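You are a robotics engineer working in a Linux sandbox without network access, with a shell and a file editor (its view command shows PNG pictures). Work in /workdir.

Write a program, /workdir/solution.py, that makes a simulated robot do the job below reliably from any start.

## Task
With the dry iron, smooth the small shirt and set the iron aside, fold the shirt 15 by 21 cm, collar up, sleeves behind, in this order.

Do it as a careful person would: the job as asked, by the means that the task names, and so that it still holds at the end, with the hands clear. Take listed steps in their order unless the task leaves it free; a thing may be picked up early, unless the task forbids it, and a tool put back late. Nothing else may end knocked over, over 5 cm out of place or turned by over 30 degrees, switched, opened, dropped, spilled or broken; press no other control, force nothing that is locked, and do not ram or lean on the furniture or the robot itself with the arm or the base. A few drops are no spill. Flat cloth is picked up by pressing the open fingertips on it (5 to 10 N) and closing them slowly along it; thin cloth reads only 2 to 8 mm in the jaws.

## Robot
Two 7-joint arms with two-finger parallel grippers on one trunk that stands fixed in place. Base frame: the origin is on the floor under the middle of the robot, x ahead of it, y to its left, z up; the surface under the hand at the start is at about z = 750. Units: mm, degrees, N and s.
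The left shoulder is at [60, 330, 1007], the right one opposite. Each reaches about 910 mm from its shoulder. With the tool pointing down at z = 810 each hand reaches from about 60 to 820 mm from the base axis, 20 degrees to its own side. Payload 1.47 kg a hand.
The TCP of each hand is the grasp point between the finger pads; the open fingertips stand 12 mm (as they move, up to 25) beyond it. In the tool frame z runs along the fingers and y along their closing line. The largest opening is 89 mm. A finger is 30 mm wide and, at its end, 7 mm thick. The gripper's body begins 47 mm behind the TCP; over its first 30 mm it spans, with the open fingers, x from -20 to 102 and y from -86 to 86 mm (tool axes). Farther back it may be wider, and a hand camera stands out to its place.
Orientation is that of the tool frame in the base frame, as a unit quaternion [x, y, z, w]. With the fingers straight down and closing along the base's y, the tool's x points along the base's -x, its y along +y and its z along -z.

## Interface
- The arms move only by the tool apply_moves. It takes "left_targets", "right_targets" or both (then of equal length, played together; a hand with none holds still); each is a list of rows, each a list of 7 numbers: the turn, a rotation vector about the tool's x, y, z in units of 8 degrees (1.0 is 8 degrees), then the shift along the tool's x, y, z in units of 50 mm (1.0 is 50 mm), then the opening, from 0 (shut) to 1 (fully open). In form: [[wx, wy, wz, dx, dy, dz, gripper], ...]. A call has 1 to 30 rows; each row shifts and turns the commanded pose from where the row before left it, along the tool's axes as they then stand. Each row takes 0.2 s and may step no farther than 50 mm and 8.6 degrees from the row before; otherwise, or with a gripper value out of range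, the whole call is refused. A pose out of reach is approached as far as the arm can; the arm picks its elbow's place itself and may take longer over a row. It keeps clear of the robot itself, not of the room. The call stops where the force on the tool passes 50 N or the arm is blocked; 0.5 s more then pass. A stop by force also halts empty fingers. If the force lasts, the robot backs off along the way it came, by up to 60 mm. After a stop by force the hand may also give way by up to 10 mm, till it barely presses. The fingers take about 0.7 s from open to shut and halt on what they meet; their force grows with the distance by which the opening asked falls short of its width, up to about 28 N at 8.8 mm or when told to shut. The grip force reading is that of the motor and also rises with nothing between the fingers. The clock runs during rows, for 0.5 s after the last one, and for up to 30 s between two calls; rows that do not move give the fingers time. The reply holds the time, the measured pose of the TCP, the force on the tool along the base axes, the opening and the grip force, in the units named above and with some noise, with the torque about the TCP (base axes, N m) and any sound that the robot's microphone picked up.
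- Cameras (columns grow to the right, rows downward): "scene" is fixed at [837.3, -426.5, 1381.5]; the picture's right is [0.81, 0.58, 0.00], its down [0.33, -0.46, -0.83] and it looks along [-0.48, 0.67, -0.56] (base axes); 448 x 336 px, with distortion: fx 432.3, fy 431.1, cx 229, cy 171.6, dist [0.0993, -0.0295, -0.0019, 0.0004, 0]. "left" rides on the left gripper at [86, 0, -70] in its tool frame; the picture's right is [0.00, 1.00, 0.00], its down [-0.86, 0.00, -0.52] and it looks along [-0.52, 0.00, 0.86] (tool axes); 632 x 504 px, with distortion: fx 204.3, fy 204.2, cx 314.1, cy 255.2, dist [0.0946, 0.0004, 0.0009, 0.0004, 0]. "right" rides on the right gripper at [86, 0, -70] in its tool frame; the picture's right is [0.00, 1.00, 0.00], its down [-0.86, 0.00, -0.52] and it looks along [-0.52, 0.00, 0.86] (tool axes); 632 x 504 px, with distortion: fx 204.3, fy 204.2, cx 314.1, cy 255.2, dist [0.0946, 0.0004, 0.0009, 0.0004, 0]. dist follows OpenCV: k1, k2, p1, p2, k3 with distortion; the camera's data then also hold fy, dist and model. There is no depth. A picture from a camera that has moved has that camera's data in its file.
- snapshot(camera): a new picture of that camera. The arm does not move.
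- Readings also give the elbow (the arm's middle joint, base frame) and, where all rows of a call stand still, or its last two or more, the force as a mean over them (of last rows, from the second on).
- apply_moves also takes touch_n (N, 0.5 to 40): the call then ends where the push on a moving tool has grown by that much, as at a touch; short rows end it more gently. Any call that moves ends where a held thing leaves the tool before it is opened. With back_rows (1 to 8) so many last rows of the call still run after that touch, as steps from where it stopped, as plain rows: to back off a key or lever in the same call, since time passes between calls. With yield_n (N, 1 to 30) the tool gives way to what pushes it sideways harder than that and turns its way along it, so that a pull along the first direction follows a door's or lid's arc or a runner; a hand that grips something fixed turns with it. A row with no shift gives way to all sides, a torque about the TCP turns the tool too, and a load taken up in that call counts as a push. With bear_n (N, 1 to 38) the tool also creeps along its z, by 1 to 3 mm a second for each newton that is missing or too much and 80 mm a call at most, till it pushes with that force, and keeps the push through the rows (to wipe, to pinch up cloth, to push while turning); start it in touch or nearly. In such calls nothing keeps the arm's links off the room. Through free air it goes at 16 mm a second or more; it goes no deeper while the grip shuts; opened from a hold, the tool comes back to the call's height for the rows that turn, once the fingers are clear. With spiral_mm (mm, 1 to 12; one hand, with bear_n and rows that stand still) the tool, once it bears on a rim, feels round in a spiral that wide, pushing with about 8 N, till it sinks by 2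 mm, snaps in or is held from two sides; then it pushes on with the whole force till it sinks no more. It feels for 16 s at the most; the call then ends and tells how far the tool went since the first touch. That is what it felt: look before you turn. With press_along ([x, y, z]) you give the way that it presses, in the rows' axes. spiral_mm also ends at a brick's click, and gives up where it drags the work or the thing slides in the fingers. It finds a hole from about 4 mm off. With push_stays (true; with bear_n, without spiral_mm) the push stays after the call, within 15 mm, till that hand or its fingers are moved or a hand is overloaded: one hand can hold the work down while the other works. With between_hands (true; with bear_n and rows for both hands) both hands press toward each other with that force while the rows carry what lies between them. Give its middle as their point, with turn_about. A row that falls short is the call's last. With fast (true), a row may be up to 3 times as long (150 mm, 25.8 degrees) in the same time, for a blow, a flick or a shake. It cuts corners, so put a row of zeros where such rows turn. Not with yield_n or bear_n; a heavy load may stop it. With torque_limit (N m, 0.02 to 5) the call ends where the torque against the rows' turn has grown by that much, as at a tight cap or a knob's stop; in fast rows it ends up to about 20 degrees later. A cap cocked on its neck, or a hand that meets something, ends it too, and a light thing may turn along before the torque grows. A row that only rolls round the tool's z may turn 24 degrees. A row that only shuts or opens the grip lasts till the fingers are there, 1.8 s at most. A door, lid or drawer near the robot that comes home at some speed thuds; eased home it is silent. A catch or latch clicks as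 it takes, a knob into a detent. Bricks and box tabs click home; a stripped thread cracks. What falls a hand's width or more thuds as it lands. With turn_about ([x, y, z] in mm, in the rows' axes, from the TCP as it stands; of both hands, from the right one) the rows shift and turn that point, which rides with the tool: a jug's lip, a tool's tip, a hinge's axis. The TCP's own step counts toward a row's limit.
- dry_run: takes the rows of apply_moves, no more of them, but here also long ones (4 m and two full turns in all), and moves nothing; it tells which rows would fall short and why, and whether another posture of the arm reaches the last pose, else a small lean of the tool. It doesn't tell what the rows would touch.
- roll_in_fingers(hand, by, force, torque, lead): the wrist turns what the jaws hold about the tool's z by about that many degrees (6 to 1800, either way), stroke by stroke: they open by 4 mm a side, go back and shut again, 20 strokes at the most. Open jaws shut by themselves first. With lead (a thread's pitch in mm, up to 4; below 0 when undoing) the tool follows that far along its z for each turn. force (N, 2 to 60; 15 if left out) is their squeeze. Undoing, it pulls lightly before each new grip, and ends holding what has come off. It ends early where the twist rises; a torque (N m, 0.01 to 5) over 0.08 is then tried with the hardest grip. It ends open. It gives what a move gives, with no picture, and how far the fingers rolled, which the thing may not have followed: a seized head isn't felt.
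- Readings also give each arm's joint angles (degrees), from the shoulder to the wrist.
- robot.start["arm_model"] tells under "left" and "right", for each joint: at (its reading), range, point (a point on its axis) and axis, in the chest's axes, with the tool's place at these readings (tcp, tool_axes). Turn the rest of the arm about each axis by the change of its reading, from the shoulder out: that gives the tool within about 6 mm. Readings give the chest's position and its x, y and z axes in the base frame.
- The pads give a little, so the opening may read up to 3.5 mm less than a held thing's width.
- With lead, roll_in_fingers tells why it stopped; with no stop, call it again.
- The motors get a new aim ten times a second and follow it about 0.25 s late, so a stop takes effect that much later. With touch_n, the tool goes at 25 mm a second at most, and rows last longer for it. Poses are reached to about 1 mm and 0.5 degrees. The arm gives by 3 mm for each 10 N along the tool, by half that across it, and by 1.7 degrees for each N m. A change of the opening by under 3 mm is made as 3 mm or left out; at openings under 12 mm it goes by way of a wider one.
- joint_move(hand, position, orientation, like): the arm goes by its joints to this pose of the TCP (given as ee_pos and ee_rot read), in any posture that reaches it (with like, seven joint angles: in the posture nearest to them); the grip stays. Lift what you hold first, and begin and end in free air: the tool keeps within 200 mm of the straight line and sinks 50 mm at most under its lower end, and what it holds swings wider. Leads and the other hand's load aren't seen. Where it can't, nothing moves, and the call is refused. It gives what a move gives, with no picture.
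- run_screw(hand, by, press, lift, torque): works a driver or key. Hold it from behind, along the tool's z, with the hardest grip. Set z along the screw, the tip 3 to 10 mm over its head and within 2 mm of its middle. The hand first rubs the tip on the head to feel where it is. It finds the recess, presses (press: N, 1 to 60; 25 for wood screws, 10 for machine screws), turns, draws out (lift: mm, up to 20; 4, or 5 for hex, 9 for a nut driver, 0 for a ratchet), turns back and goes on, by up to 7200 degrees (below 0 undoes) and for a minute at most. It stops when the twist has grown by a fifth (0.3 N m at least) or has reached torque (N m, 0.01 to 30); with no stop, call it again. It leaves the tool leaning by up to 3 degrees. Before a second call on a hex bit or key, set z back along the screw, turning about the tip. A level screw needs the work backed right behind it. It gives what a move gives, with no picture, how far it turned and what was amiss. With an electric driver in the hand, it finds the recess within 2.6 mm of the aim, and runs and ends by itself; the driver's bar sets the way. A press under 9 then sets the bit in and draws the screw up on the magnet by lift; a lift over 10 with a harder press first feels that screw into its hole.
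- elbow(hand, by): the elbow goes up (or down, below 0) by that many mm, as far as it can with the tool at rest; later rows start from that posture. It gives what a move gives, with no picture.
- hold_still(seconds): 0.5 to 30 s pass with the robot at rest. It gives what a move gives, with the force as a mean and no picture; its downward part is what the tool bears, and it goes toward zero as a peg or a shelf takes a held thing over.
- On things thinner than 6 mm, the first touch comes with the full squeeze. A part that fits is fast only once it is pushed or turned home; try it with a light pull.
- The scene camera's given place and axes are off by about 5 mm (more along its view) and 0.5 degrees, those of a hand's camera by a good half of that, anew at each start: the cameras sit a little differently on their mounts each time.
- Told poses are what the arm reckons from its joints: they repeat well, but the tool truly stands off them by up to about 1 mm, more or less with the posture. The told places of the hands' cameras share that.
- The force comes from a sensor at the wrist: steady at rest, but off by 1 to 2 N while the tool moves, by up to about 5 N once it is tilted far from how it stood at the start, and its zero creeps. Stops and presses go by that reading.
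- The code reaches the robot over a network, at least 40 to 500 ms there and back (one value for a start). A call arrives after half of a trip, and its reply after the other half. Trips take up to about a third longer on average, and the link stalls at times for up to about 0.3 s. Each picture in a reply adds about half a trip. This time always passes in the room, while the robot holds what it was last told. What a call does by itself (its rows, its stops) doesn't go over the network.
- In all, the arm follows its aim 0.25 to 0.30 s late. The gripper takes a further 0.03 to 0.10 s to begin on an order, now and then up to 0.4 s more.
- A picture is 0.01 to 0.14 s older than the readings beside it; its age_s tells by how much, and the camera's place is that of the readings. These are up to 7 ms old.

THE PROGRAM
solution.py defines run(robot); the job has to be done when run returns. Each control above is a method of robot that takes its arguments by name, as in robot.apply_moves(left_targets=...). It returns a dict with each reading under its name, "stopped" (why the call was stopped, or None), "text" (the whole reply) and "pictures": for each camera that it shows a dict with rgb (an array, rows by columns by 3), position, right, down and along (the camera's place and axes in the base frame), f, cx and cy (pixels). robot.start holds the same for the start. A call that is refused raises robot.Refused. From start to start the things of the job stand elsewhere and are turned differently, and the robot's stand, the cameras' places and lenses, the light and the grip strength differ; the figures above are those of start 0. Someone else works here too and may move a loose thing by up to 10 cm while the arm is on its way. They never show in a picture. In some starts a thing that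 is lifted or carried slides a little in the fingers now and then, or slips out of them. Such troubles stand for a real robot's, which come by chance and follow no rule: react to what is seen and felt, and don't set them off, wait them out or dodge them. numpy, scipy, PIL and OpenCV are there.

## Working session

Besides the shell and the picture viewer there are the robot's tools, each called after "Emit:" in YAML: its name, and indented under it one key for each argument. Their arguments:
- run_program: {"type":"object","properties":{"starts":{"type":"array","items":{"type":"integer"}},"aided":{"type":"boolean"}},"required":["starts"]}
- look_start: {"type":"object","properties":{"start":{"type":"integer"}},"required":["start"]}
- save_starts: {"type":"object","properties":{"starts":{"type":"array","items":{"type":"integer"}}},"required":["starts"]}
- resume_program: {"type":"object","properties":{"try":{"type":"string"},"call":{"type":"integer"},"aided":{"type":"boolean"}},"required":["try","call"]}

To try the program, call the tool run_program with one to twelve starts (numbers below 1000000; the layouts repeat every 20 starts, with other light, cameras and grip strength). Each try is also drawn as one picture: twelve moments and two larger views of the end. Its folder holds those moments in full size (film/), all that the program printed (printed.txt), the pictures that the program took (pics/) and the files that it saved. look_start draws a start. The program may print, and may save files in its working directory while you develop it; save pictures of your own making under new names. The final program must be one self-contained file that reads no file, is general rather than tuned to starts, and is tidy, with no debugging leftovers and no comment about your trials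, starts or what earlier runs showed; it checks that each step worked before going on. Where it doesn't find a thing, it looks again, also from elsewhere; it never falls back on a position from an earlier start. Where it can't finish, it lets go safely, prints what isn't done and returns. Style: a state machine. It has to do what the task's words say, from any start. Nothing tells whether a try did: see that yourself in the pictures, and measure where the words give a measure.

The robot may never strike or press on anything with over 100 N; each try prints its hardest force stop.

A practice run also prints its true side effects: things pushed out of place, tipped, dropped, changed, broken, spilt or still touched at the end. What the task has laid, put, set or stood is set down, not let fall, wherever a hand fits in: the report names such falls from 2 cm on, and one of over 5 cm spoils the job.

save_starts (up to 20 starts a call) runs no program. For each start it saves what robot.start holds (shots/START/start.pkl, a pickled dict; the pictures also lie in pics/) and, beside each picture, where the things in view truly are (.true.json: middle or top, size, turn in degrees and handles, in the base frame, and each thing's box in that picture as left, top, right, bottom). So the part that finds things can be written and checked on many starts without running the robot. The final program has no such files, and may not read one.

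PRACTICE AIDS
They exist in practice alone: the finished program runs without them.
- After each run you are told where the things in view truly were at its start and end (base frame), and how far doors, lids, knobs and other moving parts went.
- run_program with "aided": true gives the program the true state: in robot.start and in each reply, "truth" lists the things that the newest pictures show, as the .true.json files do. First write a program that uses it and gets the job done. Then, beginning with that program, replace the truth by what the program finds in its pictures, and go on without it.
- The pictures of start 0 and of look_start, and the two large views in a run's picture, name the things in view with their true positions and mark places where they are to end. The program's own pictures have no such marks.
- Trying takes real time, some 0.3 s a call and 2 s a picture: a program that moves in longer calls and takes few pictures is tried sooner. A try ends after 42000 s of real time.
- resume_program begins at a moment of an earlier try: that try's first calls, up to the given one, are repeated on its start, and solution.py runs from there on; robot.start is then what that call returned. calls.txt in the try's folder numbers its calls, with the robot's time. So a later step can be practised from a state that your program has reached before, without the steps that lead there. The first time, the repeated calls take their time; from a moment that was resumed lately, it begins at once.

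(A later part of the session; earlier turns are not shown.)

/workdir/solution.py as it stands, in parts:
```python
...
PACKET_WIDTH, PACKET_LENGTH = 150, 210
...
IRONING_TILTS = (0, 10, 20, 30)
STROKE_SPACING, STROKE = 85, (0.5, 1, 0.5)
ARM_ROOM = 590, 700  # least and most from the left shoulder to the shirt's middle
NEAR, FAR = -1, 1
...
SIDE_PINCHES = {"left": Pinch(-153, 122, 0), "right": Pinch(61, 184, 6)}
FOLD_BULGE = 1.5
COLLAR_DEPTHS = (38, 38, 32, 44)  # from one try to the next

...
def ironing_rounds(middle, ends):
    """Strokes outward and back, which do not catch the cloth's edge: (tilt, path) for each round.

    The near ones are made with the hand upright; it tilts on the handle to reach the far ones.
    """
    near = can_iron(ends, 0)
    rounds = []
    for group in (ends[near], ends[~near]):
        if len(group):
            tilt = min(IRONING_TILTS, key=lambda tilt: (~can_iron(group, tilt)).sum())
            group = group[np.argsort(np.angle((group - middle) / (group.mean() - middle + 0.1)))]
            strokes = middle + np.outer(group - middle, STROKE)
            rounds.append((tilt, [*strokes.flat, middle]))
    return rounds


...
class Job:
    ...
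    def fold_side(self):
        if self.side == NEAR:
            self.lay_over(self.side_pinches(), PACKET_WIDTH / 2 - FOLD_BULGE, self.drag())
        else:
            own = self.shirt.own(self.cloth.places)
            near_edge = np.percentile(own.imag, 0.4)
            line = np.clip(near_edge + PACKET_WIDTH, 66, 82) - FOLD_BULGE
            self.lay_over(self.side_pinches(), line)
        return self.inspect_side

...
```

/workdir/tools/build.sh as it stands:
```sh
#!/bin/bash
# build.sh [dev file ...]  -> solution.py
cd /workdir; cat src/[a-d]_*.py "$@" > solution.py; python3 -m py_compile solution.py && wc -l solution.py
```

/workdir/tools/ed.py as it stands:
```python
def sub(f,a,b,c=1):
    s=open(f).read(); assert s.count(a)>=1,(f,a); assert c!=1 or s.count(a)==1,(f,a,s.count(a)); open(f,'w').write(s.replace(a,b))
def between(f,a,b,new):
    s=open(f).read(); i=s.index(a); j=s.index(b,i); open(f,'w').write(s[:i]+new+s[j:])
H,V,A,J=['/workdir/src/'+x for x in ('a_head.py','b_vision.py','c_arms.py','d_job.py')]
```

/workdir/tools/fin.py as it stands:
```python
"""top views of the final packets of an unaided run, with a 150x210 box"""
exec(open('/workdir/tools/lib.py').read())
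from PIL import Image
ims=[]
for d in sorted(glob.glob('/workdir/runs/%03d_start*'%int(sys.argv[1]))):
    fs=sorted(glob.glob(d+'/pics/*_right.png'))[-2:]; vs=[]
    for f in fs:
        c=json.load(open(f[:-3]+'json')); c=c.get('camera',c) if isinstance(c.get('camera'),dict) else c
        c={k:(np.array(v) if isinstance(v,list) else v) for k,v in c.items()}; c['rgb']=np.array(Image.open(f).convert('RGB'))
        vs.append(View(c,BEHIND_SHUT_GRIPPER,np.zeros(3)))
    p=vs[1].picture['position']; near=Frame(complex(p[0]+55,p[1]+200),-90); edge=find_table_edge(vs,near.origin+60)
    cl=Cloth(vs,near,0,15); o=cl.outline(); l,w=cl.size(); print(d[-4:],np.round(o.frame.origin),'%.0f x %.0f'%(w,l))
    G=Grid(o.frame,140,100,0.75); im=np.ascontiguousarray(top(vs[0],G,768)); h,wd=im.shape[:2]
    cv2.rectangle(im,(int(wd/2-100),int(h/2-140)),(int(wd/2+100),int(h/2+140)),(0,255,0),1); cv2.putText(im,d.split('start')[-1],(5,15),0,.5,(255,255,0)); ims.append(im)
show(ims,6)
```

```bash
cd /workdir && python3 - <<'E'
exec(open('tools/ed.py').read())
sub(A,"STROKE_SPACING, STROKE = 85, (0.5, 1, 0.5)\n","STROKE_SPACING = 85\nOUTWARD = (0.5, 0.9, 0.94, 0.97, 1)  # a stroke slows at its end, to give the rim time under the sole\n")
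sub(A,"np.outer(group - middle, STROKE)","np.outer(group - middle, OUTWARD + OUTWARD[::-1])")
sub(A,"FOLD_BULGE = 1.5\n","FOLD_ALLOWANCE = 2.5  # a folded edge comes to lie a little inside its line\nFOLD_LINE = PACKET_WIDTH / 2 + FOLD_ALLOWANCE\n")
sub(J,"PACKET_WIDTH / 2 - FOLD_BULGE","FOLD_LINE",c=2)
sub(J,"np.clip(near_edge + PACKET_WIDTH, 66, 82) - FOLD_BULGE","np.clip(near_edge + PACKET_WIDTH, 66, 80) + FOLD_ALLOWANCE")
sub(A,"  # a stroke slows at its end, to give the rim time under the sole","  # a stroke slows at its end, so that the rim gets its heat")
E
tools/build.sh; awk 'length>100' solution.py; grep -n "FOLD_BULGE\|STROKE\b" solution.py; diff data/solution_v2.py solution.py; python3 tools/fake2.py 0 5 18 2; cp solution.py data/solution_v3.py
```

```text
1155 solution.py
568c568,569
< STROKE_SPACING, STROKE = 85, (0.5, 1, 0.5)
---
> STROKE_SPACING = 85
> OUTWARD = (0.5, 0.9, 0.94, 0.97, 1)  # a stroke slows at its end, so that the rim gets its heat
579c580,581
< FOLD_BULGE = 1.5
---
> FOLD_ALLOWANCE = 2.5  # a folded edge comes to lie a little inside its line
> FOLD_LINE = PACKET_WIDTH / 2 + FOLD_ALLOWANCE
670c672
<             strokes = middle + np.outer(group - middle, STROKE)
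---
>             strokes = middle + np.outer(group - middle, OUTWARD + OUTWARD[::-1])
913c915
<             self.lay_over(self.side_pinches(), PACKET_WIDTH / 2 - FOLD_BULGE, self.drag())
---
>             self.lay_over(self.side_pinches(), FOLD_LINE, self.drag())
917c919
<             line = np.clip(near_edge + PACKET_WIDTH, 66, 82) - FOLD_BULGE
---
>             line = np.clip(near_edge + PACKET_WIDTH, 66, 80) + FOLD_ALLOWANCE
938c940
<         self.lay_over({"left" if pinch.u < -45 else "right": pinch}, PACKET_WIDTH / 2 - FOLD_BULGE)
---
>         self.lay_over({"left" if pinch.u < -45 else "right": pinch}, FOLD_LINE)
0 (498, -21, 189)  goal (52+20j) edge -249 tilt [(0, 53), (20, 7)] rows 388 cover 0.947 >1s 0.931 max 21s
 line 78 drag 142 tilt [0, 0] line 80 drag 0 tilt [0, 0] half left 0 5,0,0.0
The shirt measures 142 by 189 mm.
Not done: folding the shirt to size.
   calls 116 t 292 cpu 5 near {'left': (288, [286.0, 152.0, 784.0]), 'right': (286, [330.0, -171.0, 985.0])} far 716
5 (654, -120, -10)  goal (-8+52j) edge -246 tilt [(0, 33), (30, 23)] rows 359 cover 0.931 >1s 0.903 max 22s
 line 78 drag 140 tilt [0, 0] line 79 drag 0 tilt [0, 0] half left 10 5,-1,-0.1
The shirt measures 142 by 189 mm.
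Not done: folding the shirt to size.
   calls 115 t 286 cpu 7 near {'left': (349, [312.0, 419.0, 988.0]), 'right': (284, [376.0, -238.0, 985.0])} far 715
18 (654, 29, 12)  goal (4+20j) edge -246 tilt [(0, 37), (30, 23)] rows 384 cover 0.945 >1s 0.929 max 21s
 line 78 drag 152 tilt [0, 0] line 79 drag 0 tilt [0, -8] half left 0 5,-1,-0.1
The shirt measures 142 by 189 mm.
Not done: folding the shirt to size.
   calls 117 t 294 cpu 6 near {'left': (349, [384.0, 202.0, 784.0]), 'right': (308, [334.0, -325.0, 996.0])} far 718
2 (448, -120, 175)  goal (16+20j) edge -246 tilt [(0, 53), (20, 7)] rows 388 cover 0.947 >1s 0.931 max 21s
 line 78 drag 106 tilt [0, 0] line 78 drag 0 tilt [0, 0] half left 0 5,-1,0.1
The shirt measures 144 by 189 mm.
Not done: folding the shirt to size.
   calls 116 t 291 cpu 6 near {'left': (300, [357.0, 121.0, 849.0]), 'right': (205, [174.0, -161.0, 784.0])} far 708
```

Emit:
run_program:
  starts: [1040,1041,1044,1048,1051,1053,1054,1059,1045,1049,1047,1046]

```text
start 1040: the program ran to its end; ended at 305 s after 116 calls; force stops 0; side effects: none; picture: runs/022_start1040/film.png
truly, at the start (base frame, mm): dry iron middle [618.0, 351.0, 816.0], turned 0.0 degrees; small shirt middle [498.0, -20.0, 752.0], its own corners (two of the hem, then the upper outer ends) [[651.0, 159.0, 751.0], [699.0, -144.0, 751.0], [352.0, -176.0, 753.0], [311.0, 84.0, 753.0]], the middle of its top edge [299.0, -52.0, 756.0], 100% lying open; heat dial of the iron middle [666.0, 352.0, 876.0], turned to 270.0 degrees (shut 0.0, open 270.0); socket switch middle [568.0, 472.0, 797.0], turned to 11.0 degrees (shut -11.0, open 11.0); iron plug middle [635.0, 472.0, 800.0], turned 0.0 degrees; iron rest middle [618.0, 350.0, 755.0],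 turned -88.0 degrees; plastic hanger middle [750.0, 658.0, 1147.0], turned -90.0 degrees
truly, at the end (base frame, mm): dry iron middle [617.0, 351.0, 816.0], turned 0.0 degrees; small shirt middle [411.0, 87.0, 761.0], its own corners (two of the hem, then the upper outer ends) [[391.0, 164.0, 763.0], [423.0, 169.0, 762.0], [414.0, 126.0, 761.0], [378.0, 153.0, 759.0]], the middle of its top edge [406.0, 188.0, 762.0], 28% lying open; ironing basin middle [369.0, -535.0, 780.0], turned -91.0 degrees; water spray bottle middle [565.0, -715.0, 862.0], turned 180.0 degrees; yellow duster middle [564.0, -600.0, 753.0], its own corners [[496.0, -526.0, 753.0], [492.0, -663.0, 754.0], [629.0, -672.0, 753.0], [633.0, -534.0, 755.0]], 100% lying open; iron plug middle [635.0, 472.0, 800.0], turned 0.0 degrees; handkerchief middle [626.0, -376.0, 751.0], its own corners [[501.0, -245.0, 751.0], [492.0, -483.0, 752.0], [735.0, -496.0, 752.0], [744.0, -258.0, 751.0]], 100% lying open; heat dial of the iron middle [665.0, 352.0, 876.0], turned to 270.0 degrees (shut 0.0, open 270.0); iron rest middle [618.0, 350.0, 755.0], turned -88.0 degrees
truly, parts that move: heat dial of the iron turns from 0 (shut) to 270 (open) degrees: 270 at the start, 270 to 270 on the way, 270 at the end; socket switch turns from -11 (shut) to 11 (open) degrees: 11 at the start, 11 to 11 on the way, 11 at the end
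The shirt measures 149 by 209 mm.

start 1041: the program ran to its end; ended at 276 s after 116 calls; force stops 0; side effects: none; picture: runs/022_start1041/film.png
truly, at the start (base frame, mm): dry iron middle [618.0, 300.0, 816.0], turned 0.0 degrees; small shirt middle [504.0, -70.0, 752.0], its own corners (two of the hem, then the upper outer ends) [[347.0, -247.0, 751.0], [305.0, 57.0, 752.0], [652.0, 84.0, 753.0], [688.0, -176.0, 754.0]], the middle of its top edge [702.0, -42.0, 756.0], 100% lying open; heat dial of the iron middle [666.0, 302.0, 876.0], turned to 270.0 degrees (shut 0.0, open 270.0); iron plug middle [635.0, 422.0, 800.0], turned 0.0 degrees; socket switch middle [568.0, 422.0, 797.0], turned to 11.0 degrees (shut -11.0, open 11.0); iron rest middle [618.0, 300.0, 755.0], turned -88.0 degrees; plastic hanger middle [750.0, 608.0, 1147.0], turned -90.0 degrees; plastic hanger middle [790.0, 608.0, 1147.0], turned -90.0 degrees; plastic hanger middle [830.0, 608.0, 1147.0], turned -90.0 degrees; plastic hanger middle [870.0, 608.0, 1147.0], turned -90.0 degrees; handkerchief middle [626.0, -426.0, 751.0], its own corners [[501.0, -295.0, 751.0], [492.0, -533.0, 752.0], [734.0, -546.0, 752.0], [744.0, -309.0, 751.0]], 100% lying open
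truly, at the end (base frame, mm): dry iron middle [618.0, 299.0, 816.0], turned 1.0 degrees; small shirt middle [403.0, 33.0, 762.0], its own corners (two of the hem, then the upper outer ends) [[391.0, 115.0, 760.0], [400.0, 120.0, 761.0], [413.0, 83.0, 764.0], [351.0, 77.0, 759.0]], the middle of its top edge [397.0, 128.0, 770.0], 26% lying open; ironing basin middle [364.0, -577.0, 780.0], turned -94.0 degrees; socket switch middle [568.0, 422.0, 797.0], turned to 11.0 degrees (shut -11.0, open 11.0); yellow duster middle [564.0, -650.0, 753.0], its own corners [[495.0, -576.0, 753.0], [492.0, -714.0, 754.0], [629.0, -722.0, 753.0], [632.0, -584.0, 755.0]], 100% lying open; water spray bottle middle [565.0, -765.0, 862.0], turned 180.0 degrees; handkerchief middle [626.0, -426.0, 751.0], its own corners [[501.0, -295.0, 751.0], [492.0, -533.0, 752.0], [734.0, -546.0, 752.0], [744.0, -309.0, 751.0]], 100% lying open; iron plug middle [635.0, 422.0, 800.0], turned 0.0 degrees; heat dial of the iron middle [666.0, 301.0, 876.0], turned to 270.0 degrees (shut 0.0, open 270.0)
truly, parts that move: heat dial of the iron turns from 0 (shut) to 270 (open) degrees: 270 at the start, 270 to 270 on the way, 270 at the end; socket switch turns from -11 (shut) to 11 (open) degrees: 11 at the start, 11 to 11 on the way, 11 at the end
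The shirt measures 147 by 213 mm.

start 1044: the program ran to its end; ended at 288 s after 117 calls; force stops 0; side effects: none; picture: runs/022_start1044/film.png
truly, at the start (base frame, mm): dry iron middle [668.0, 300.0, 816.0], turned 0.0 degrees; small shirt middle [548.0, -71.0, 752.0], its own corners (two of the hem, then the upper outer ends) [[694.0, 115.0, 751.0], [754.0, -186.0, 751.0], [409.0, -233.0, 753.0], [357.0, 25.0, 754.0]], the middle of its top edge [351.0, -110.0, 756.0], 100% lying open; socket switch middle [618.0, 422.0, 797.0], turned to 11.0 degrees (shut -11.0, open 11.0); heat dial of the iron middle [716.0, 302.0, 876.0], turned to 270.0 degrees (shut 0.0, open 270.0); iron plug middle [685.0, 422.0, 800.0], turned 0.0 degrees; iron rest middle [668.0, 300.0, 755.0], turned -88.0 degrees; plastic hanger middle [800.0, 608.0, 1147.0], turned -90.0 degrees; plastic hanger middle [840.0, 608.0, 1147.0], turned -90.0 degrees
truly, at the end (base frame, mm): dry iron middle [667.0, 298.0, 816.0], turned 0.0 degrees; small shirt middle [464.0, 34.0, 762.0], its own corners (two of the hem, then the upper outer ends) [[436.0, 117.0, 758.0], [476.0, 114.0, 762.0], [495.0, 92.0, 757.0], [436.0, 85.0, 763.0]], the middle of its top edge [460.0, 127.0, 764.0], 28% lying open; ironing basin middle [409.0, -581.0, 780.0], turned -93.0 degrees; socket switch middle [618.0, 422.0, 797.0], turned to 11.0 degrees (shut -11.0, open 11.0); yellow duster middle [614.0, -650.0, 753.0], its own corners [[545.0, -576.0, 753.0], [542.0, -714.0, 754.0], [679.0, -722.0, 753.0], [682.0, -584.0, 755.0]], 100% lying open; water spray bottle middle [615.0, -765.0, 862.0], turned 180.0 degrees; handkerchief middle [676.0, -426.0, 751.0], its own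 corners [[551.0, -295.0, 751.0], [542.0, -533.0, 752.0], [784.0, -546.0, 752.0], [794.0, -309.0, 751.0]], 100% lying open
truly, parts that move: socket switch turns from -11 (shut) to 11 (open) degrees: 11 at the start, 11 to 11 on the way, 11 at the end; heat dial of the iron turns from 0 (shut) to 270 (open) degrees: 270 at the start, 270 to 270 on the way, 270 at the end
The shirt measures 151 by 211 mm.

start 1048: the program ran to its end; ended at 308 s after 117 calls; force stops 0; side effects: none; picture: runs/022_start1048/film.png
truly, at the start (base frame, mm): dry iron middle [668.0, 401.0, 816.0], turned 0.0 degrees; small shirt middle [548.0, 30.0, 752.0], its own corners (two of the hem, then the upper outer ends) [[733.0, 176.0, 751.0], [721.0, -131.0, 751.0], [374.0, -95.0, 753.0], [385.0, 168.0, 754.0]], the middle of its top edge [347.0, 38.0, 756.0], 100% lying open; heat dial of the iron middle [716.0, 402.0, 876.0], turned to 270.0 degrees (shut 0.0, open 270.0); socket switch middle [618.0, 522.0, 797.0], turned to 11.0 degrees (shut -11.0, open 11.0); iron plug middle [685.0, 522.0, 800.0], turned 0.0 degrees; iron rest middle [668.0, 400.0, 755.0], turned -88.0 degrees; handkerchief middle [676.0, -326.0, 751.0], its own corners [[551.0, -195.0, 751.0], [542.0, -433.0, 752.0], [785.0, -446.0, 752.0], [794.0, -208.0, 751.0]], 100% lying open
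truly, at the end (base frame, mm): dry iron middle [668.0, 400.0, 816.0], turned 0.0 degrees; small shirt middle [458.0, 126.0, 762.0], its own corners (two of the hem, then the upper outer ends) [[440.0, 210.0, 761.0], [455.0, 208.0, 764.0], [485.0, 187.0, 758.0], [434.0, 182.0, 760.0]], the middle of its top edge [453.0, 224.0, 767.0], 26% lying open; ironing basin middle [415.0, -486.0, 780.0], turned -94.0 degrees; water spray bottle middle [615.0, -665.0, 862.0], turned 180.0 degrees; yellow duster middle [614.0, -550.0, 753.0], its own corners [[546.0, -476.0, 753.0], [542.0, -613.0, 754.0], [679.0, -622.0, 753.0], [683.0, -484.0, 755.0]], 100% lying open; socket switch middle [618.0, 522.0, 797.0], turned to 11.0 degrees (shut -11.0, open 11.0); iron plug middle [685.0, 522.0, 800.0], turned 0.0 degrees
truly, parts that move: heat dial of the iron turns from 0 (shut) to 270 (open) degrees: 270 at the start, 270 to 270 on the way, 270 at the end; socket switch turns from -11 (shut) to 11 (open) degrees: 11 at the start, 11 to 11 on the way, 11 at the end
The shirt measures 150 by 211 mm.

start 1051: the program ran to its end; ended at 304 s after 128 calls; force stops 0; side effects: none; picture: runs/022_start1051/film.png
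truly, at the start (base frame, mm): dry iron middle [668.0, 200.0, 816.0], turned 0.0 degrees; small shirt middle [548.0, -170.0, 752.0], its own corners (two of the hem, then the upper outer ends) [[727.0, -17.0, 751.0], [727.0, -324.0, 751.0], [379.0, -301.0, 753.0], [380.0, -38.0, 753.0]], the middle of its top edge [347.0, -170.0, 756.0], 100% lying open
truly, at the end (base frame, mm): dry iron middle [669.0, 200.0, 816.0], turned 2.0 degrees; small shirt middle [463.0, -64.0, 761.0], its own corners (two of the hem, then the upper outer ends) [[442.0, 24.0, 760.0], [477.0, 21.0, 763.0], [490.0, -4.0, 758.0], [449.0, -7.0, 762.0]], the middle of its top edge [463.0, 30.0, 764.0], 28% lying open; ironing basin middle [404.0, -695.0, 780.0], turned -91.0 degrees; socket switch middle [618.0, 322.0, 797.0], turned to 11.0 degrees (shut -11.0, open 11.0); handkerchief middle [676.0, -526.0, 751.0], its own corners [[551.0, -395.0, 751.0], [542.0, -633.0, 752.0], [784.0, -646.0, 752.0], [794.0, -409.0, 751.0]], 100% lying open
truly, parts that move: socket switch turns from -11 (shut) to 11 (open) degrees: 11 at the start, 11 to 11 on the way, 11 at the end; heat dial of the iron turns from 0 (shut) to 270 (open) degrees: 270 at the start, 270 to 270 on the way, 270 at the end
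The shirt measures 152 by 213 mm.

start 1053: the program ran to its end; ended at 293 s after 118 calls; force stops 0; side effects: none; picture: runs/022_start1053/film.png
truly, at the start (base frame, mm): dry iron middle [618.0, 250.0, 816.0], turned 0.0 degrees; small shirt middle [504.0, -120.0, 752.0], its own corners (two of the hem, then the upper outer ends) [[333.0, -284.0, 751.0], [315.0, 23.0, 751.0], [663.0, 21.0, 753.0], [679.0, -241.0, 754.0]], the middle of its top edge [704.0, -108.0, 756.0], 100% lying open; heat dial of the iron middle [666.0, 252.0, 876.0], turned to 270.0 degrees (shut 0.0, open 270.0); socket switch middle [568.0, 372.0, 797.0], turned to 11.0 degrees (shut -11.0, open 11.0); iron rest middle [618.0, 250.0, 755.0], turned -88.0 degrees; iron plug middle [635.0, 372.0, 800.0], turned 0.0 degrees
truly, at the end (base frame, mm): dry iron middle [619.0, 252.0, 816.0], turned -1.0 degrees; small shirt middle [407.0, -13.0, 761.0], its own corners (two of the hem, then the upper outer ends) [[386.0, 77.0, 763.0], [417.0, 76.0, 757.0], [434.0, 44.0, 761.0], [383.0, 43.0, 762.0]], the middle of its top edge [404.0, 79.0, 766.0], 27% lying open; ironing basin middle [365.0, -636.0, 780.0], turned -92.0 degrees; socket switch middle [568.0, 372.0, 797.0], turned to 11.0 degrees (shut -11.0, open 11.0); handkerchief middle [626.0, -476.0, 751.0], its own corners [[501.0, -345.0, 751.0], [492.0, -583.0, 752.0], [734.0, -596.0, 752.0], [744.0, -359.0, 751.0]], 100% lying open; yellow duster middle [564.0, -700.0, 753.0], its own corners [[495.0, -626.0, 753.0], [492.0, -764.0, 754.0], [629.0, -772.0, 753.0], [632.0, -634.0, 755.0]], 100% lying open; iron plug middle [635.0, 372.0, 800.0], turned 0.0 degrees; water spray bottle middle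 [565.0, -815.0, 862.0], turned 180.0 degrees
truly, parts that move: heat dial of the iron turns from 0 (shut) to 270 (open) degrees: 270 at the start, 270 to 270 on the way, 270 at the end; socket switch turns from -11 (shut) to 11 (open) degrees: 11 at the start, 11 to 11 on the way, 11 at the end
The shirt measures 147 by 215 mm.

start 1054: the program ran to its end; ended at 292 s after 115 calls; force stops 0; side effects: none; picture: runs/022_start1054/film.png
truly, at the start (base frame, mm): dry iron middle [718.0, 250.0, 816.0], turned 0.0 degrees; small shirt middle [598.0, -120.0, 752.0], its own corners (two of the hem, then the upper outer ends) [[799.0, 5.0, 751.0], [751.0, -299.0, 751.0], [411.0, -224.0, 753.0], [452.0, 36.0, 753.0]], the middle of its top edge [399.0, -89.0, 756.0], 100% lying open; socket switch middle [668.0, 372.0, 797.0], turned to 11.0 degrees (shut -11.0, open 11.0); heat dial of the iron middle [766.0, 252.0, 876.0], turned to 270.0 degrees (shut 0.0, open 270.0); iron rest middle [718.0, 250.0, 755.0], turned -88.0 degrees; iron plug middle [735.0, 372.0, 800.0], turned 0.0 degrees
truly, at the end (base frame, mm): dry iron middle [721.0, 252.0, 816.0], turned 0.0 degrees; small shirt middle [465.0, -18.0, 761.0], its own corners (two of the hem, then the upper outer ends) [[440.0, 65.0, 760.0], [478.0, 59.0, 762.0], [476.0, 31.0, 763.0], [415.0, 36.0, 758.0]], the middle of its top edge [450.0, 79.0, 766.0], 28% lying open; ironing basin middle [467.0, -611.0, 780.0], turned -92.0 degrees
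truly, parts that move: socket switch turns from -11 (shut) to 11 (open) degrees: 11 at the start, 11 to 11 on the way, 11 at the end; heat dial of the iron turns from 0 (shut) to 270 (open) degrees: 270 at the start, 270 to 270 on the way, 270 at the end
The shirt measures 149 by 212 mm.

start 1059: the program ran to its end; ended at 292 s after 116 calls; force stops 0; side effects: none; picture: runs/022_start1059/film.png
truly, at the start (base frame, mm): dry iron middle [618.0, 350.0, 816.0], turned 0.0 degrees; small shirt middle [504.0, -20.0, 752.0], its own corners (two of the hem, then the upper outer ends) [[337.0, -187.0, 751.0], [313.0, 119.0, 751.0], [661.0, 124.0, 753.0], [681.0, -138.0, 754.0]], the middle of its top edge [704.0, -4.0, 756.0], 100% lying open; heat dial of the iron middle [666.0, 352.0, 876.0], turned to 270.0 degrees (shut 0.0, open 270.0); socket switch middle [568.0, 472.0, 797.0], turned to 11.0 degrees (shut -11.0, open 11.0); iron plug middle [635.0, 472.0, 800.0], turned 0.0 degrees; iron rest middle [618.0, 350.0, 755.0], turned -88.0 degrees
truly, at the end (base frame, mm): dry iron middle [620.0, 350.0, 816.0], turned 1.0 degrees; small shirt middle [407.0, 80.0, 762.0], its own corners (two of the hem, then the upper outer ends) [[388.0, 165.0, 763.0], [403.0, 163.0, 763.0], [420.0, 136.0, 758.0], [383.0, 133.0, 760.0]], the middle of its top edge [400.0, 177.0, 769.0], 25% lying open; ironing basin middle [365.0, -509.0, 780.0], turned -86.0 degrees; socket switch middle [568.0, 472.0, 797.0], turned to 11.0 degrees (shut -11.0, open 11.0); water spray bottle middle [565.0, -715.0, 862.0], turned 180.0 degrees; yellow duster middle [564.0, -600.0, 753.0], its own corners [[495.0, -526.0, 753.0], [492.0, -664.0, 754.0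], [629.0, -672.0, 753.0], [632.0, -534.0, 755.0]], 100% lying open; iron plug middle [635.0, 472.0, 800.0], turned 0.0 degrees; handkerchief middle [626.0, -376.0, 751.0], its own corners [[501.0, -245.0, 751.0], [492.0, -483.0, 752.0], [734.0, -496.0, 752.0], [744.0, -259.0, 751.0]], 100% lying open; heat dial of the iron middle [668.0, 352.0, 876.0], turned to 270.0 degrees (shut 0.0, open 270.0); iron rest middle [618.0, 352.0, 755.0], turned -89.0 degrees
truly, parts that move: heat dial of the iron turns from 0 (shut) to 270 (open) degrees: 270 at the start, 270 to 270 on the way, 270 at the end; socket switch turns from -11 (shut) to 11 (open) degrees: 11 at the start, 11 to 11 on the way, 11 at the end
The shirt measures 142 by 209 mm.

start 1045: the program ran to its end; ended at 307 s after 128 calls; force stops 0; side effects: none; picture: runs/022_start1045/film.png
truly, at the start (base frame, mm): dry iron middle [768.0, 250.0, 816.0], turned 0.0 degrees; small shirt middle [654.0, -120.0, 752.0], its own corners (two of the hem, then the upper outer ends) [[509.0, -306.0, 751.0], [447.0, -5.0, 751.0], [792.0, 43.0, 754.0], [845.0, -215.0, 754.0]], the middle of its top edge [850.0, -79.0, 756.0], 100% lying open; socket switch middle [718.0, 372.0, 797.0], turned to 11.0 degrees (shut -11.0, open 11.0); heat dial of the iron middle [816.0, 252.0, 876.0], turned to 270.0 degrees (shut 0.0, open 270.0); iron plug middle [785.0, 372.0, 800.0], turned 0.0 degrees; iron rest middle [768.0, 250.0, 755.0], turned -88.0 degrees
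truly, at the end (base frame, mm): dry iron middle [770.0, 251.0, 816.0], turned -1.0 degrees; small shirt middle [502.0, 15.0, 761.0], its own corners (two of the hem, then the upper outer ends) [[483.0, 110.0, 763.0], [522.0, 107.0, 766.0], [511.0, 67.0, 768.0], [479.0, 63.0, 758.0]], the middle of its top edge [491.0, 110.0, 765.0], 28% lying open; ironing basin middle [512.0, -628.0, 780.0], turned -88.0 degrees
truly, parts that move: socket switch turns from -11 (shut) to 11 (open) degrees: 11 at the start, 11 to 11 on the way, 11 at the end; heat dial of the iron turns from 0 (shut) to 270 (open) degrees: 270 at the start, 270 to 270 on the way, 270 at the end
The shirt measures 149 by 216 mm.

start 1049: the program ran to its end; ended at 284 s after 117 calls; force stops 0; side effects: none; picture: runs/022_start1049/film.png
truly, at the start (base frame, mm): dry iron middle [668.0, 300.0, 816.0], turned 0.0 degrees; small shirt middle [547.0, -71.0, 752.0], its own corners (two of the hem, then the upper outer ends) [[693.0, 114.0, 751.0], [753.0, -187.0, 752.0], [408.0, -232.0, 753.0], [358.0, 26.0, 754.0]], the middle of its top edge [351.0, -109.0, 756.0], 100% lying open
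truly, at the end (base frame, mm): dry iron middle [666.0, 303.0, 816.0], turned -3.0 degrees; small shirt middle [458.0, 44.0, 762.0], its own corners (two of the hem, then the upper outer ends) [[439.0, 122.0, 763.0], [455.0, 119.0, 762.0], [481.0, 73.0, 757.0], [431.0, 109.0, 762.0]], the middle of its top edge [449.0, 143.0, 769.0], 26% lying open; ironing basin middle [420.0, -586.0, 780.0], turned -92.0 degrees; socket switch middle [618.0, 422.0, 797.0], turned to 11.0 degrees (shut -11.0, open 11.0); yellow duster middle [614.0, -650.0, 753.0], its own corners [[545.0, -576.0, 753.0], [542.0, -714.0, 754.0], [679.0, -722.0, 753.0], [682.0, -584.0, 755.0]], 100% lying open; water spray bottle middle [615.0, -765.0, 862.0], turned 180.0 degrees; handkerchief middle [676.0, -426.0, 751.0], its own corners [[551.0, -295.0, 751.0], [542.0, -533.0, 752.0], [784.0, -546.0, 752.0], [794.0, -309.0, 751.0]], 100% lying open
truly, parts that move: socket switch turns from -11 (shut) to 11 (open) degrees: 11 at the start, 11 to 11 on the way, 11 at the end; heat dial of the iron turns from 0 (shut) to 270 (open) degrees: 270 at the start, 270 to 270 on the way, 270 at the end
The shirt measures 147 by 204 mm.

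start 1047: the program ran to its end; ended at 294 s after 117 calls; force stops 0; side effects: none; picture: runs/022_start1047/film.png
truly, at the start (base frame, mm): dry iron middle [718.0, 350.0, 816.0], turned 0.0 degrees; small shirt middle [598.0, -20.0, 752.0], its own corners (two of the hem, then the upper outer ends) [[772.0, 139.0, 751.0], [782.0, -168.0, 751.0], [434.0, -157.0, 753.0], [425.0, 106.0, 753.0]], the middle of its top edge [397.0, -27.0, 756.0], 100% lying open
truly, at the end (base frame, mm): dry iron middle [717.0, 352.0, 816.0], turned -1.0 degrees; small shirt middle [471.0, 71.0, 762.0], its own corners (two of the hem, then the upper outer ends) [[444.0, 149.0, 764.0], [468.0, 150.0, 764.0], [500.0, 132.0, 758.0], [430.0, 123.0, 758.0]], the middle of its top edge [459.0, 165.0, 765.0], 27% lying open; ironing basin middle [469.0, -521.0, 780.0], turned -87.0 degrees; socket switch middle [668.0, 472.0, 797.0], turned to 11.0 degrees (shut -11.0, open 11.0)
truly, parts that move: socket switch turns from -11 (shut) to 11 (open) degrees: 11 at the start, 11 to 11 on the way, 11 at the end; heat dial of the iron turns from 0 (shut) to 270 (open) degrees: 270 at the start, 270 to 270 on the way, 270 at the end
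The shirt measures 151 by 209 mm.

start 1046: the program ran to its end; ended at 297 s after 130 calls; force stops 0; side effects: none; picture: runs/022_start1046/film.png
truly, at the start (base frame, mm): dry iron middle [768.0, 400.0, 816.0], turned 0.0 degrees; small shirt middle [648.0, 30.0, 752.0], its own corners (two of the hem, then the upper outer ends) [[851.0, 150.0, 751.0], [797.0, -152.0, 751.0], [459.0, -70.0, 753.0], [505.0, 189.0, 754.0]], the middle of its top edge [450.0, 66.0, 756.0], 100% lying open; socket switch middle [718.0, 522.0, 797.0], turned to 11.0 degrees (shut -11.0, open 11.0); heat dial of the iron middle [816.0, 402.0, 876.0], turned to 270.0 degrees (shut 0.0, open 270.0); iron plug middle [785.0, 522.0, 800.0], turned 0.0 degrees; iron rest middle [768.0, 400.0, 755.0], turned -88.0 degrees
truly, at the end (base frame, mm): dry iron middle [769.0, 398.0, 816.0], turned 3.0 degrees; small shirt middle [502.0, 142.0, 762.0], its own corners (two of the hem, then the upper outer ends) [[494.0, 223.0, 761.0], [514.0, 227.0, 758.0], [522.0, 190.0, 767.0], [463.0, 191.0, 757.0]], the middle of its top edge [499.0, 240.0, 767.0], 28% lying open; ironing basin middle [517.0, -458.0, 780.0], turned -87.0 degrees
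truly, parts that move: socket switch turns from -11 (shut) to 11 (open) degrees: 11 at the start, 11 to 11 on the way, 11 at the end; heat dial of the iron turns from 0 (shut) to 270 (open) degrees: 270 at the start, 270 to 270 on the way, 270 at the end
The shirt measures 151 by 209 mm.
```

```bash
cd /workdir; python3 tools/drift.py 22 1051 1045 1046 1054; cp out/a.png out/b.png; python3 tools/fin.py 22
```

```text
1040 drift 1,-8,1.0 | off goal before -4,8,0.0 after -4,0,1.1 fit 0.96 0.97
1041 drift 7,-14,2.4 | off goal before -4,0,0.7 after -0,-8,3.1 fit 0.97 0.96
1044 drift 4,-3,0.5 | off goal before 4,-0,-0.2 after 8,-0,0.2 fit 0.95 0.95
1045 drift 16,-23,2.1 | off goal before 0,4,1.0 after 16,-20,3.0 fit 0.99 0.97
1046 drift 31,5,0.5 | off goal before 0,8,-0.3 after 32,12,0.2 fit 0.97 0.97
1047 drift 12,-21,3.2 | off goal before 0,8,0.3 after 8,-12,3.6 fit 0.96 0.98
1048 drift 5,-11,2.3 | off goal before 4,4,-0.4 after 8,-8,1.9 fit 0.96 0.95
1049 drift 3,-8,1.2 | off goal before 0,4,-0.3 after -0,-4,0.9 fit 0.97 0.97
1051 drift 17,-21,3.7 | off goal before 4,4,-0.2 after 20,-16,3.5 fit 0.94 0.96
1053 drift 5,-3,0.5 | off goal before 0,8,0.8 after 0,4,1.2 fit 0.97 0.96
1054 drift 4,-15,3.2 | off goal before -0,0,-0.1 after -0,-12,3.1 fit 0.96 0.97
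1059 drift 2,-9,1.8 | off goal before -8,4,0.8 after -4,-8,2.6 fit 0.97 0.98
1040 (414+91j) 153 x 215
1041 (400+40j) 147 x 215
1044 (463+40j) 151 x 210
1045 (506+32j) 148 x 216
1046 (502+156j) 153 x 213
1047 (477+80j) 153 x 216
1048 (461+136j) 150 x 212
1049 (457+55j) 149 x 208
1051 (462-54j) 152 x 214
1053 (407-7j) 151 x 223
1054 (464-5j) 152 x 217
1059 (407+90j) 145 x 217
```

View /workdir/out/a.png

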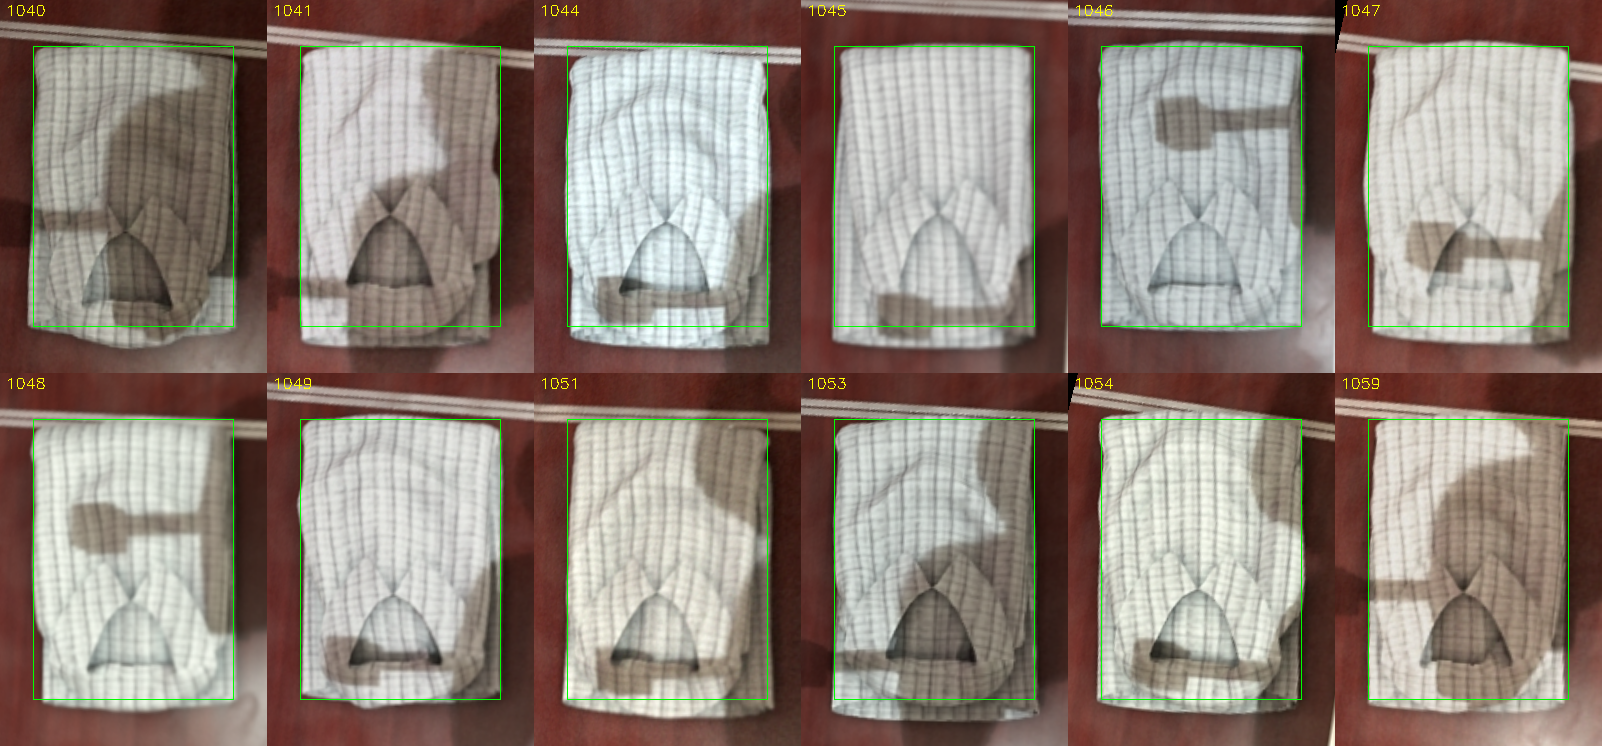

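View /workdir/out/b.png

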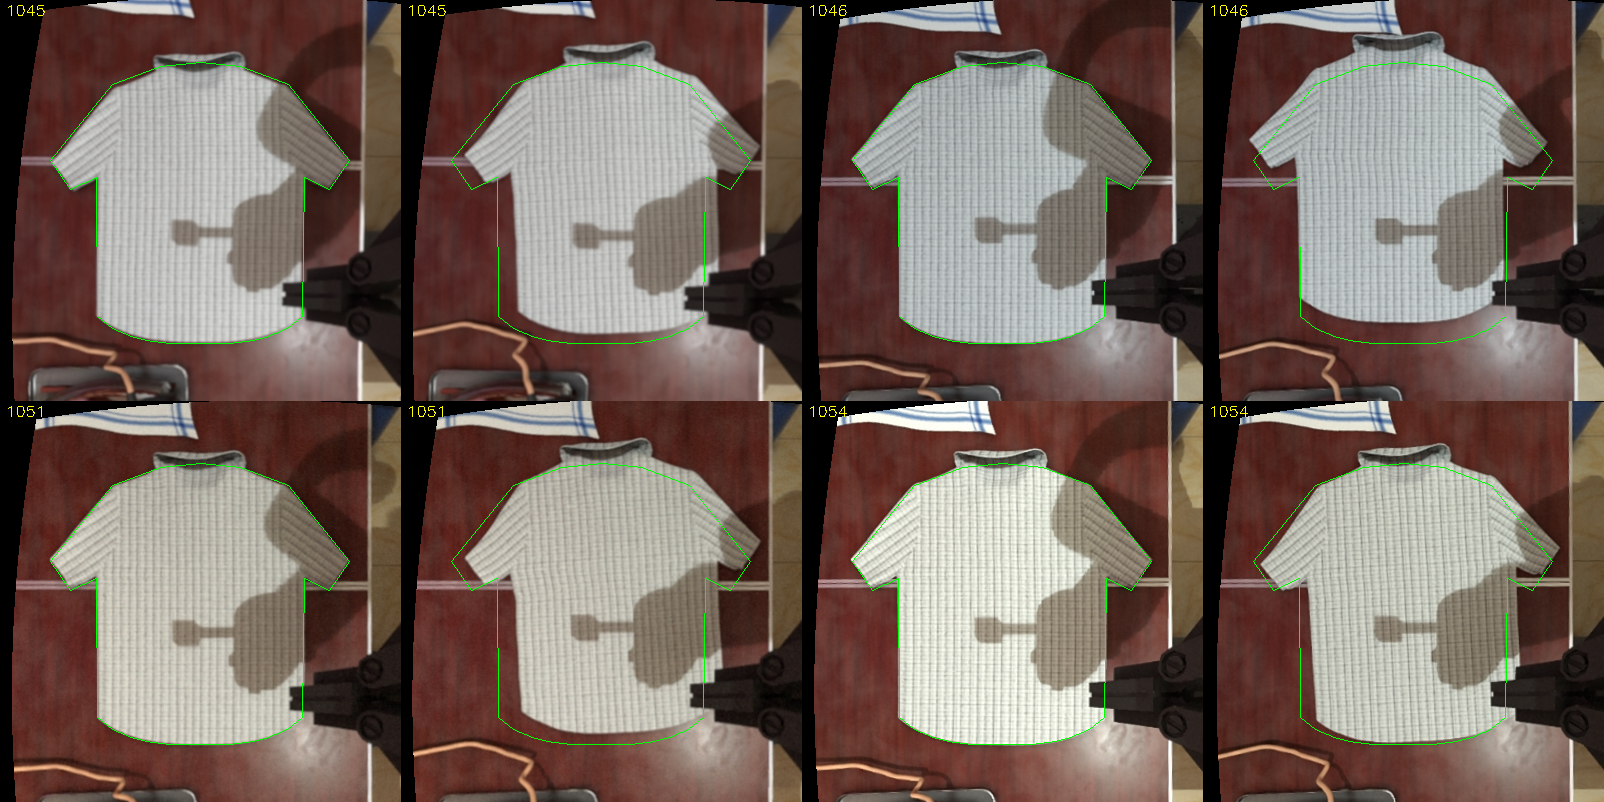

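```bash
cd /workdir && cmp solution.py runs/022_start1040/solution.py && echo "same as tested"; grep -nE "open\(|pickle|truth|import os|savez|imwrite|TODO|debug" solution.py; grep -n "print(" solution.py; grep -n "#" solution.py | grep -v -- "----" | cut -c1-130; cat runs/022_start*/printed.txt
```

```text
same as tested
780:                print(f"Giving up at {state.__name__}.")
785:                print(f"{state.__name__}: {trouble}")
789:                print(f"Not done: {step}.")
960:        print(f"The shirt measures {width:.0f} by {length:.0f} mm.")
99:# The shirt lies face down; u runs from its middle to the collar.
105:# The iron, from the point of its handle over which it balances; u runs to the nose.
110:# The iron's rest, from where the iron's balance point belongs.
118:# What the gripper hides in its own camera (column, row).
128:RED = 0.1  # the redness that parts the table from what lies on it
130:# The open finger's outline in the tool frame, edge by edge: start, end and the way out of it.
405:FINGERTIP = 24  # beyond the TCP, once the fingers are half shut
562:IRONING_HEADING = 138  # keeps the cord behind the iron and the wrist clear of its limits
566:BODY_MARGIN, SLEEVE_MARGIN = 36, 47  # nearer to an edge, the iron would drag the cloth along
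569:OUTWARD = (0.5, 0.9, 0.94, 0.97, 1)  # a stroke slows at its end, so that the rim gets its heat
570:ARM_ROOM = 590, 700  # least and most from the left shoulder to the shirt's middle
574:# A pinch as (shift outward, gap): the inner finger stays, the outer one sweeps the edge up to it.
577:# Where a side is pinched, and by how much that place is laid down short of its mirror image.
580:FOLD_ALLOWANCE = 2.5  # a folded edge comes to lie a little inside its line
582:COLLAR_DEPTHS = (38, 38, 32, 44)  # from one try to the next
748:CAMERA_DOWN = 31  # the tilt at which a hand camera looks straight down
754:GRIP_CREEP = 1.5  # toward the iron's nose, when the hand tilts on the handle
756:JUTTING = PACKET_WIDTH / 2 + 35  # from the shirt's middle line
771:        self.iron_state = self.smooth  # what the iron is taken up for
The shirt measures 149 by 209 mm.
The shirt measures 147 by 213 mm.
The shirt measures 151 by 211 mm.
The shirt measures 149 by 216 mm.
The shirt measures 151 by 209 mm.
The shirt measures 151 by 209 mm.
The shirt measures 150 by 211 mm.
The shirt measures 147 by 204 mm.
The shirt measures 152 by 213 mm.
The shirt measures 147 by 215 mm.
The shirt measures 149 by 212 mm.
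The shirt measures 142 by 209 mm.
```

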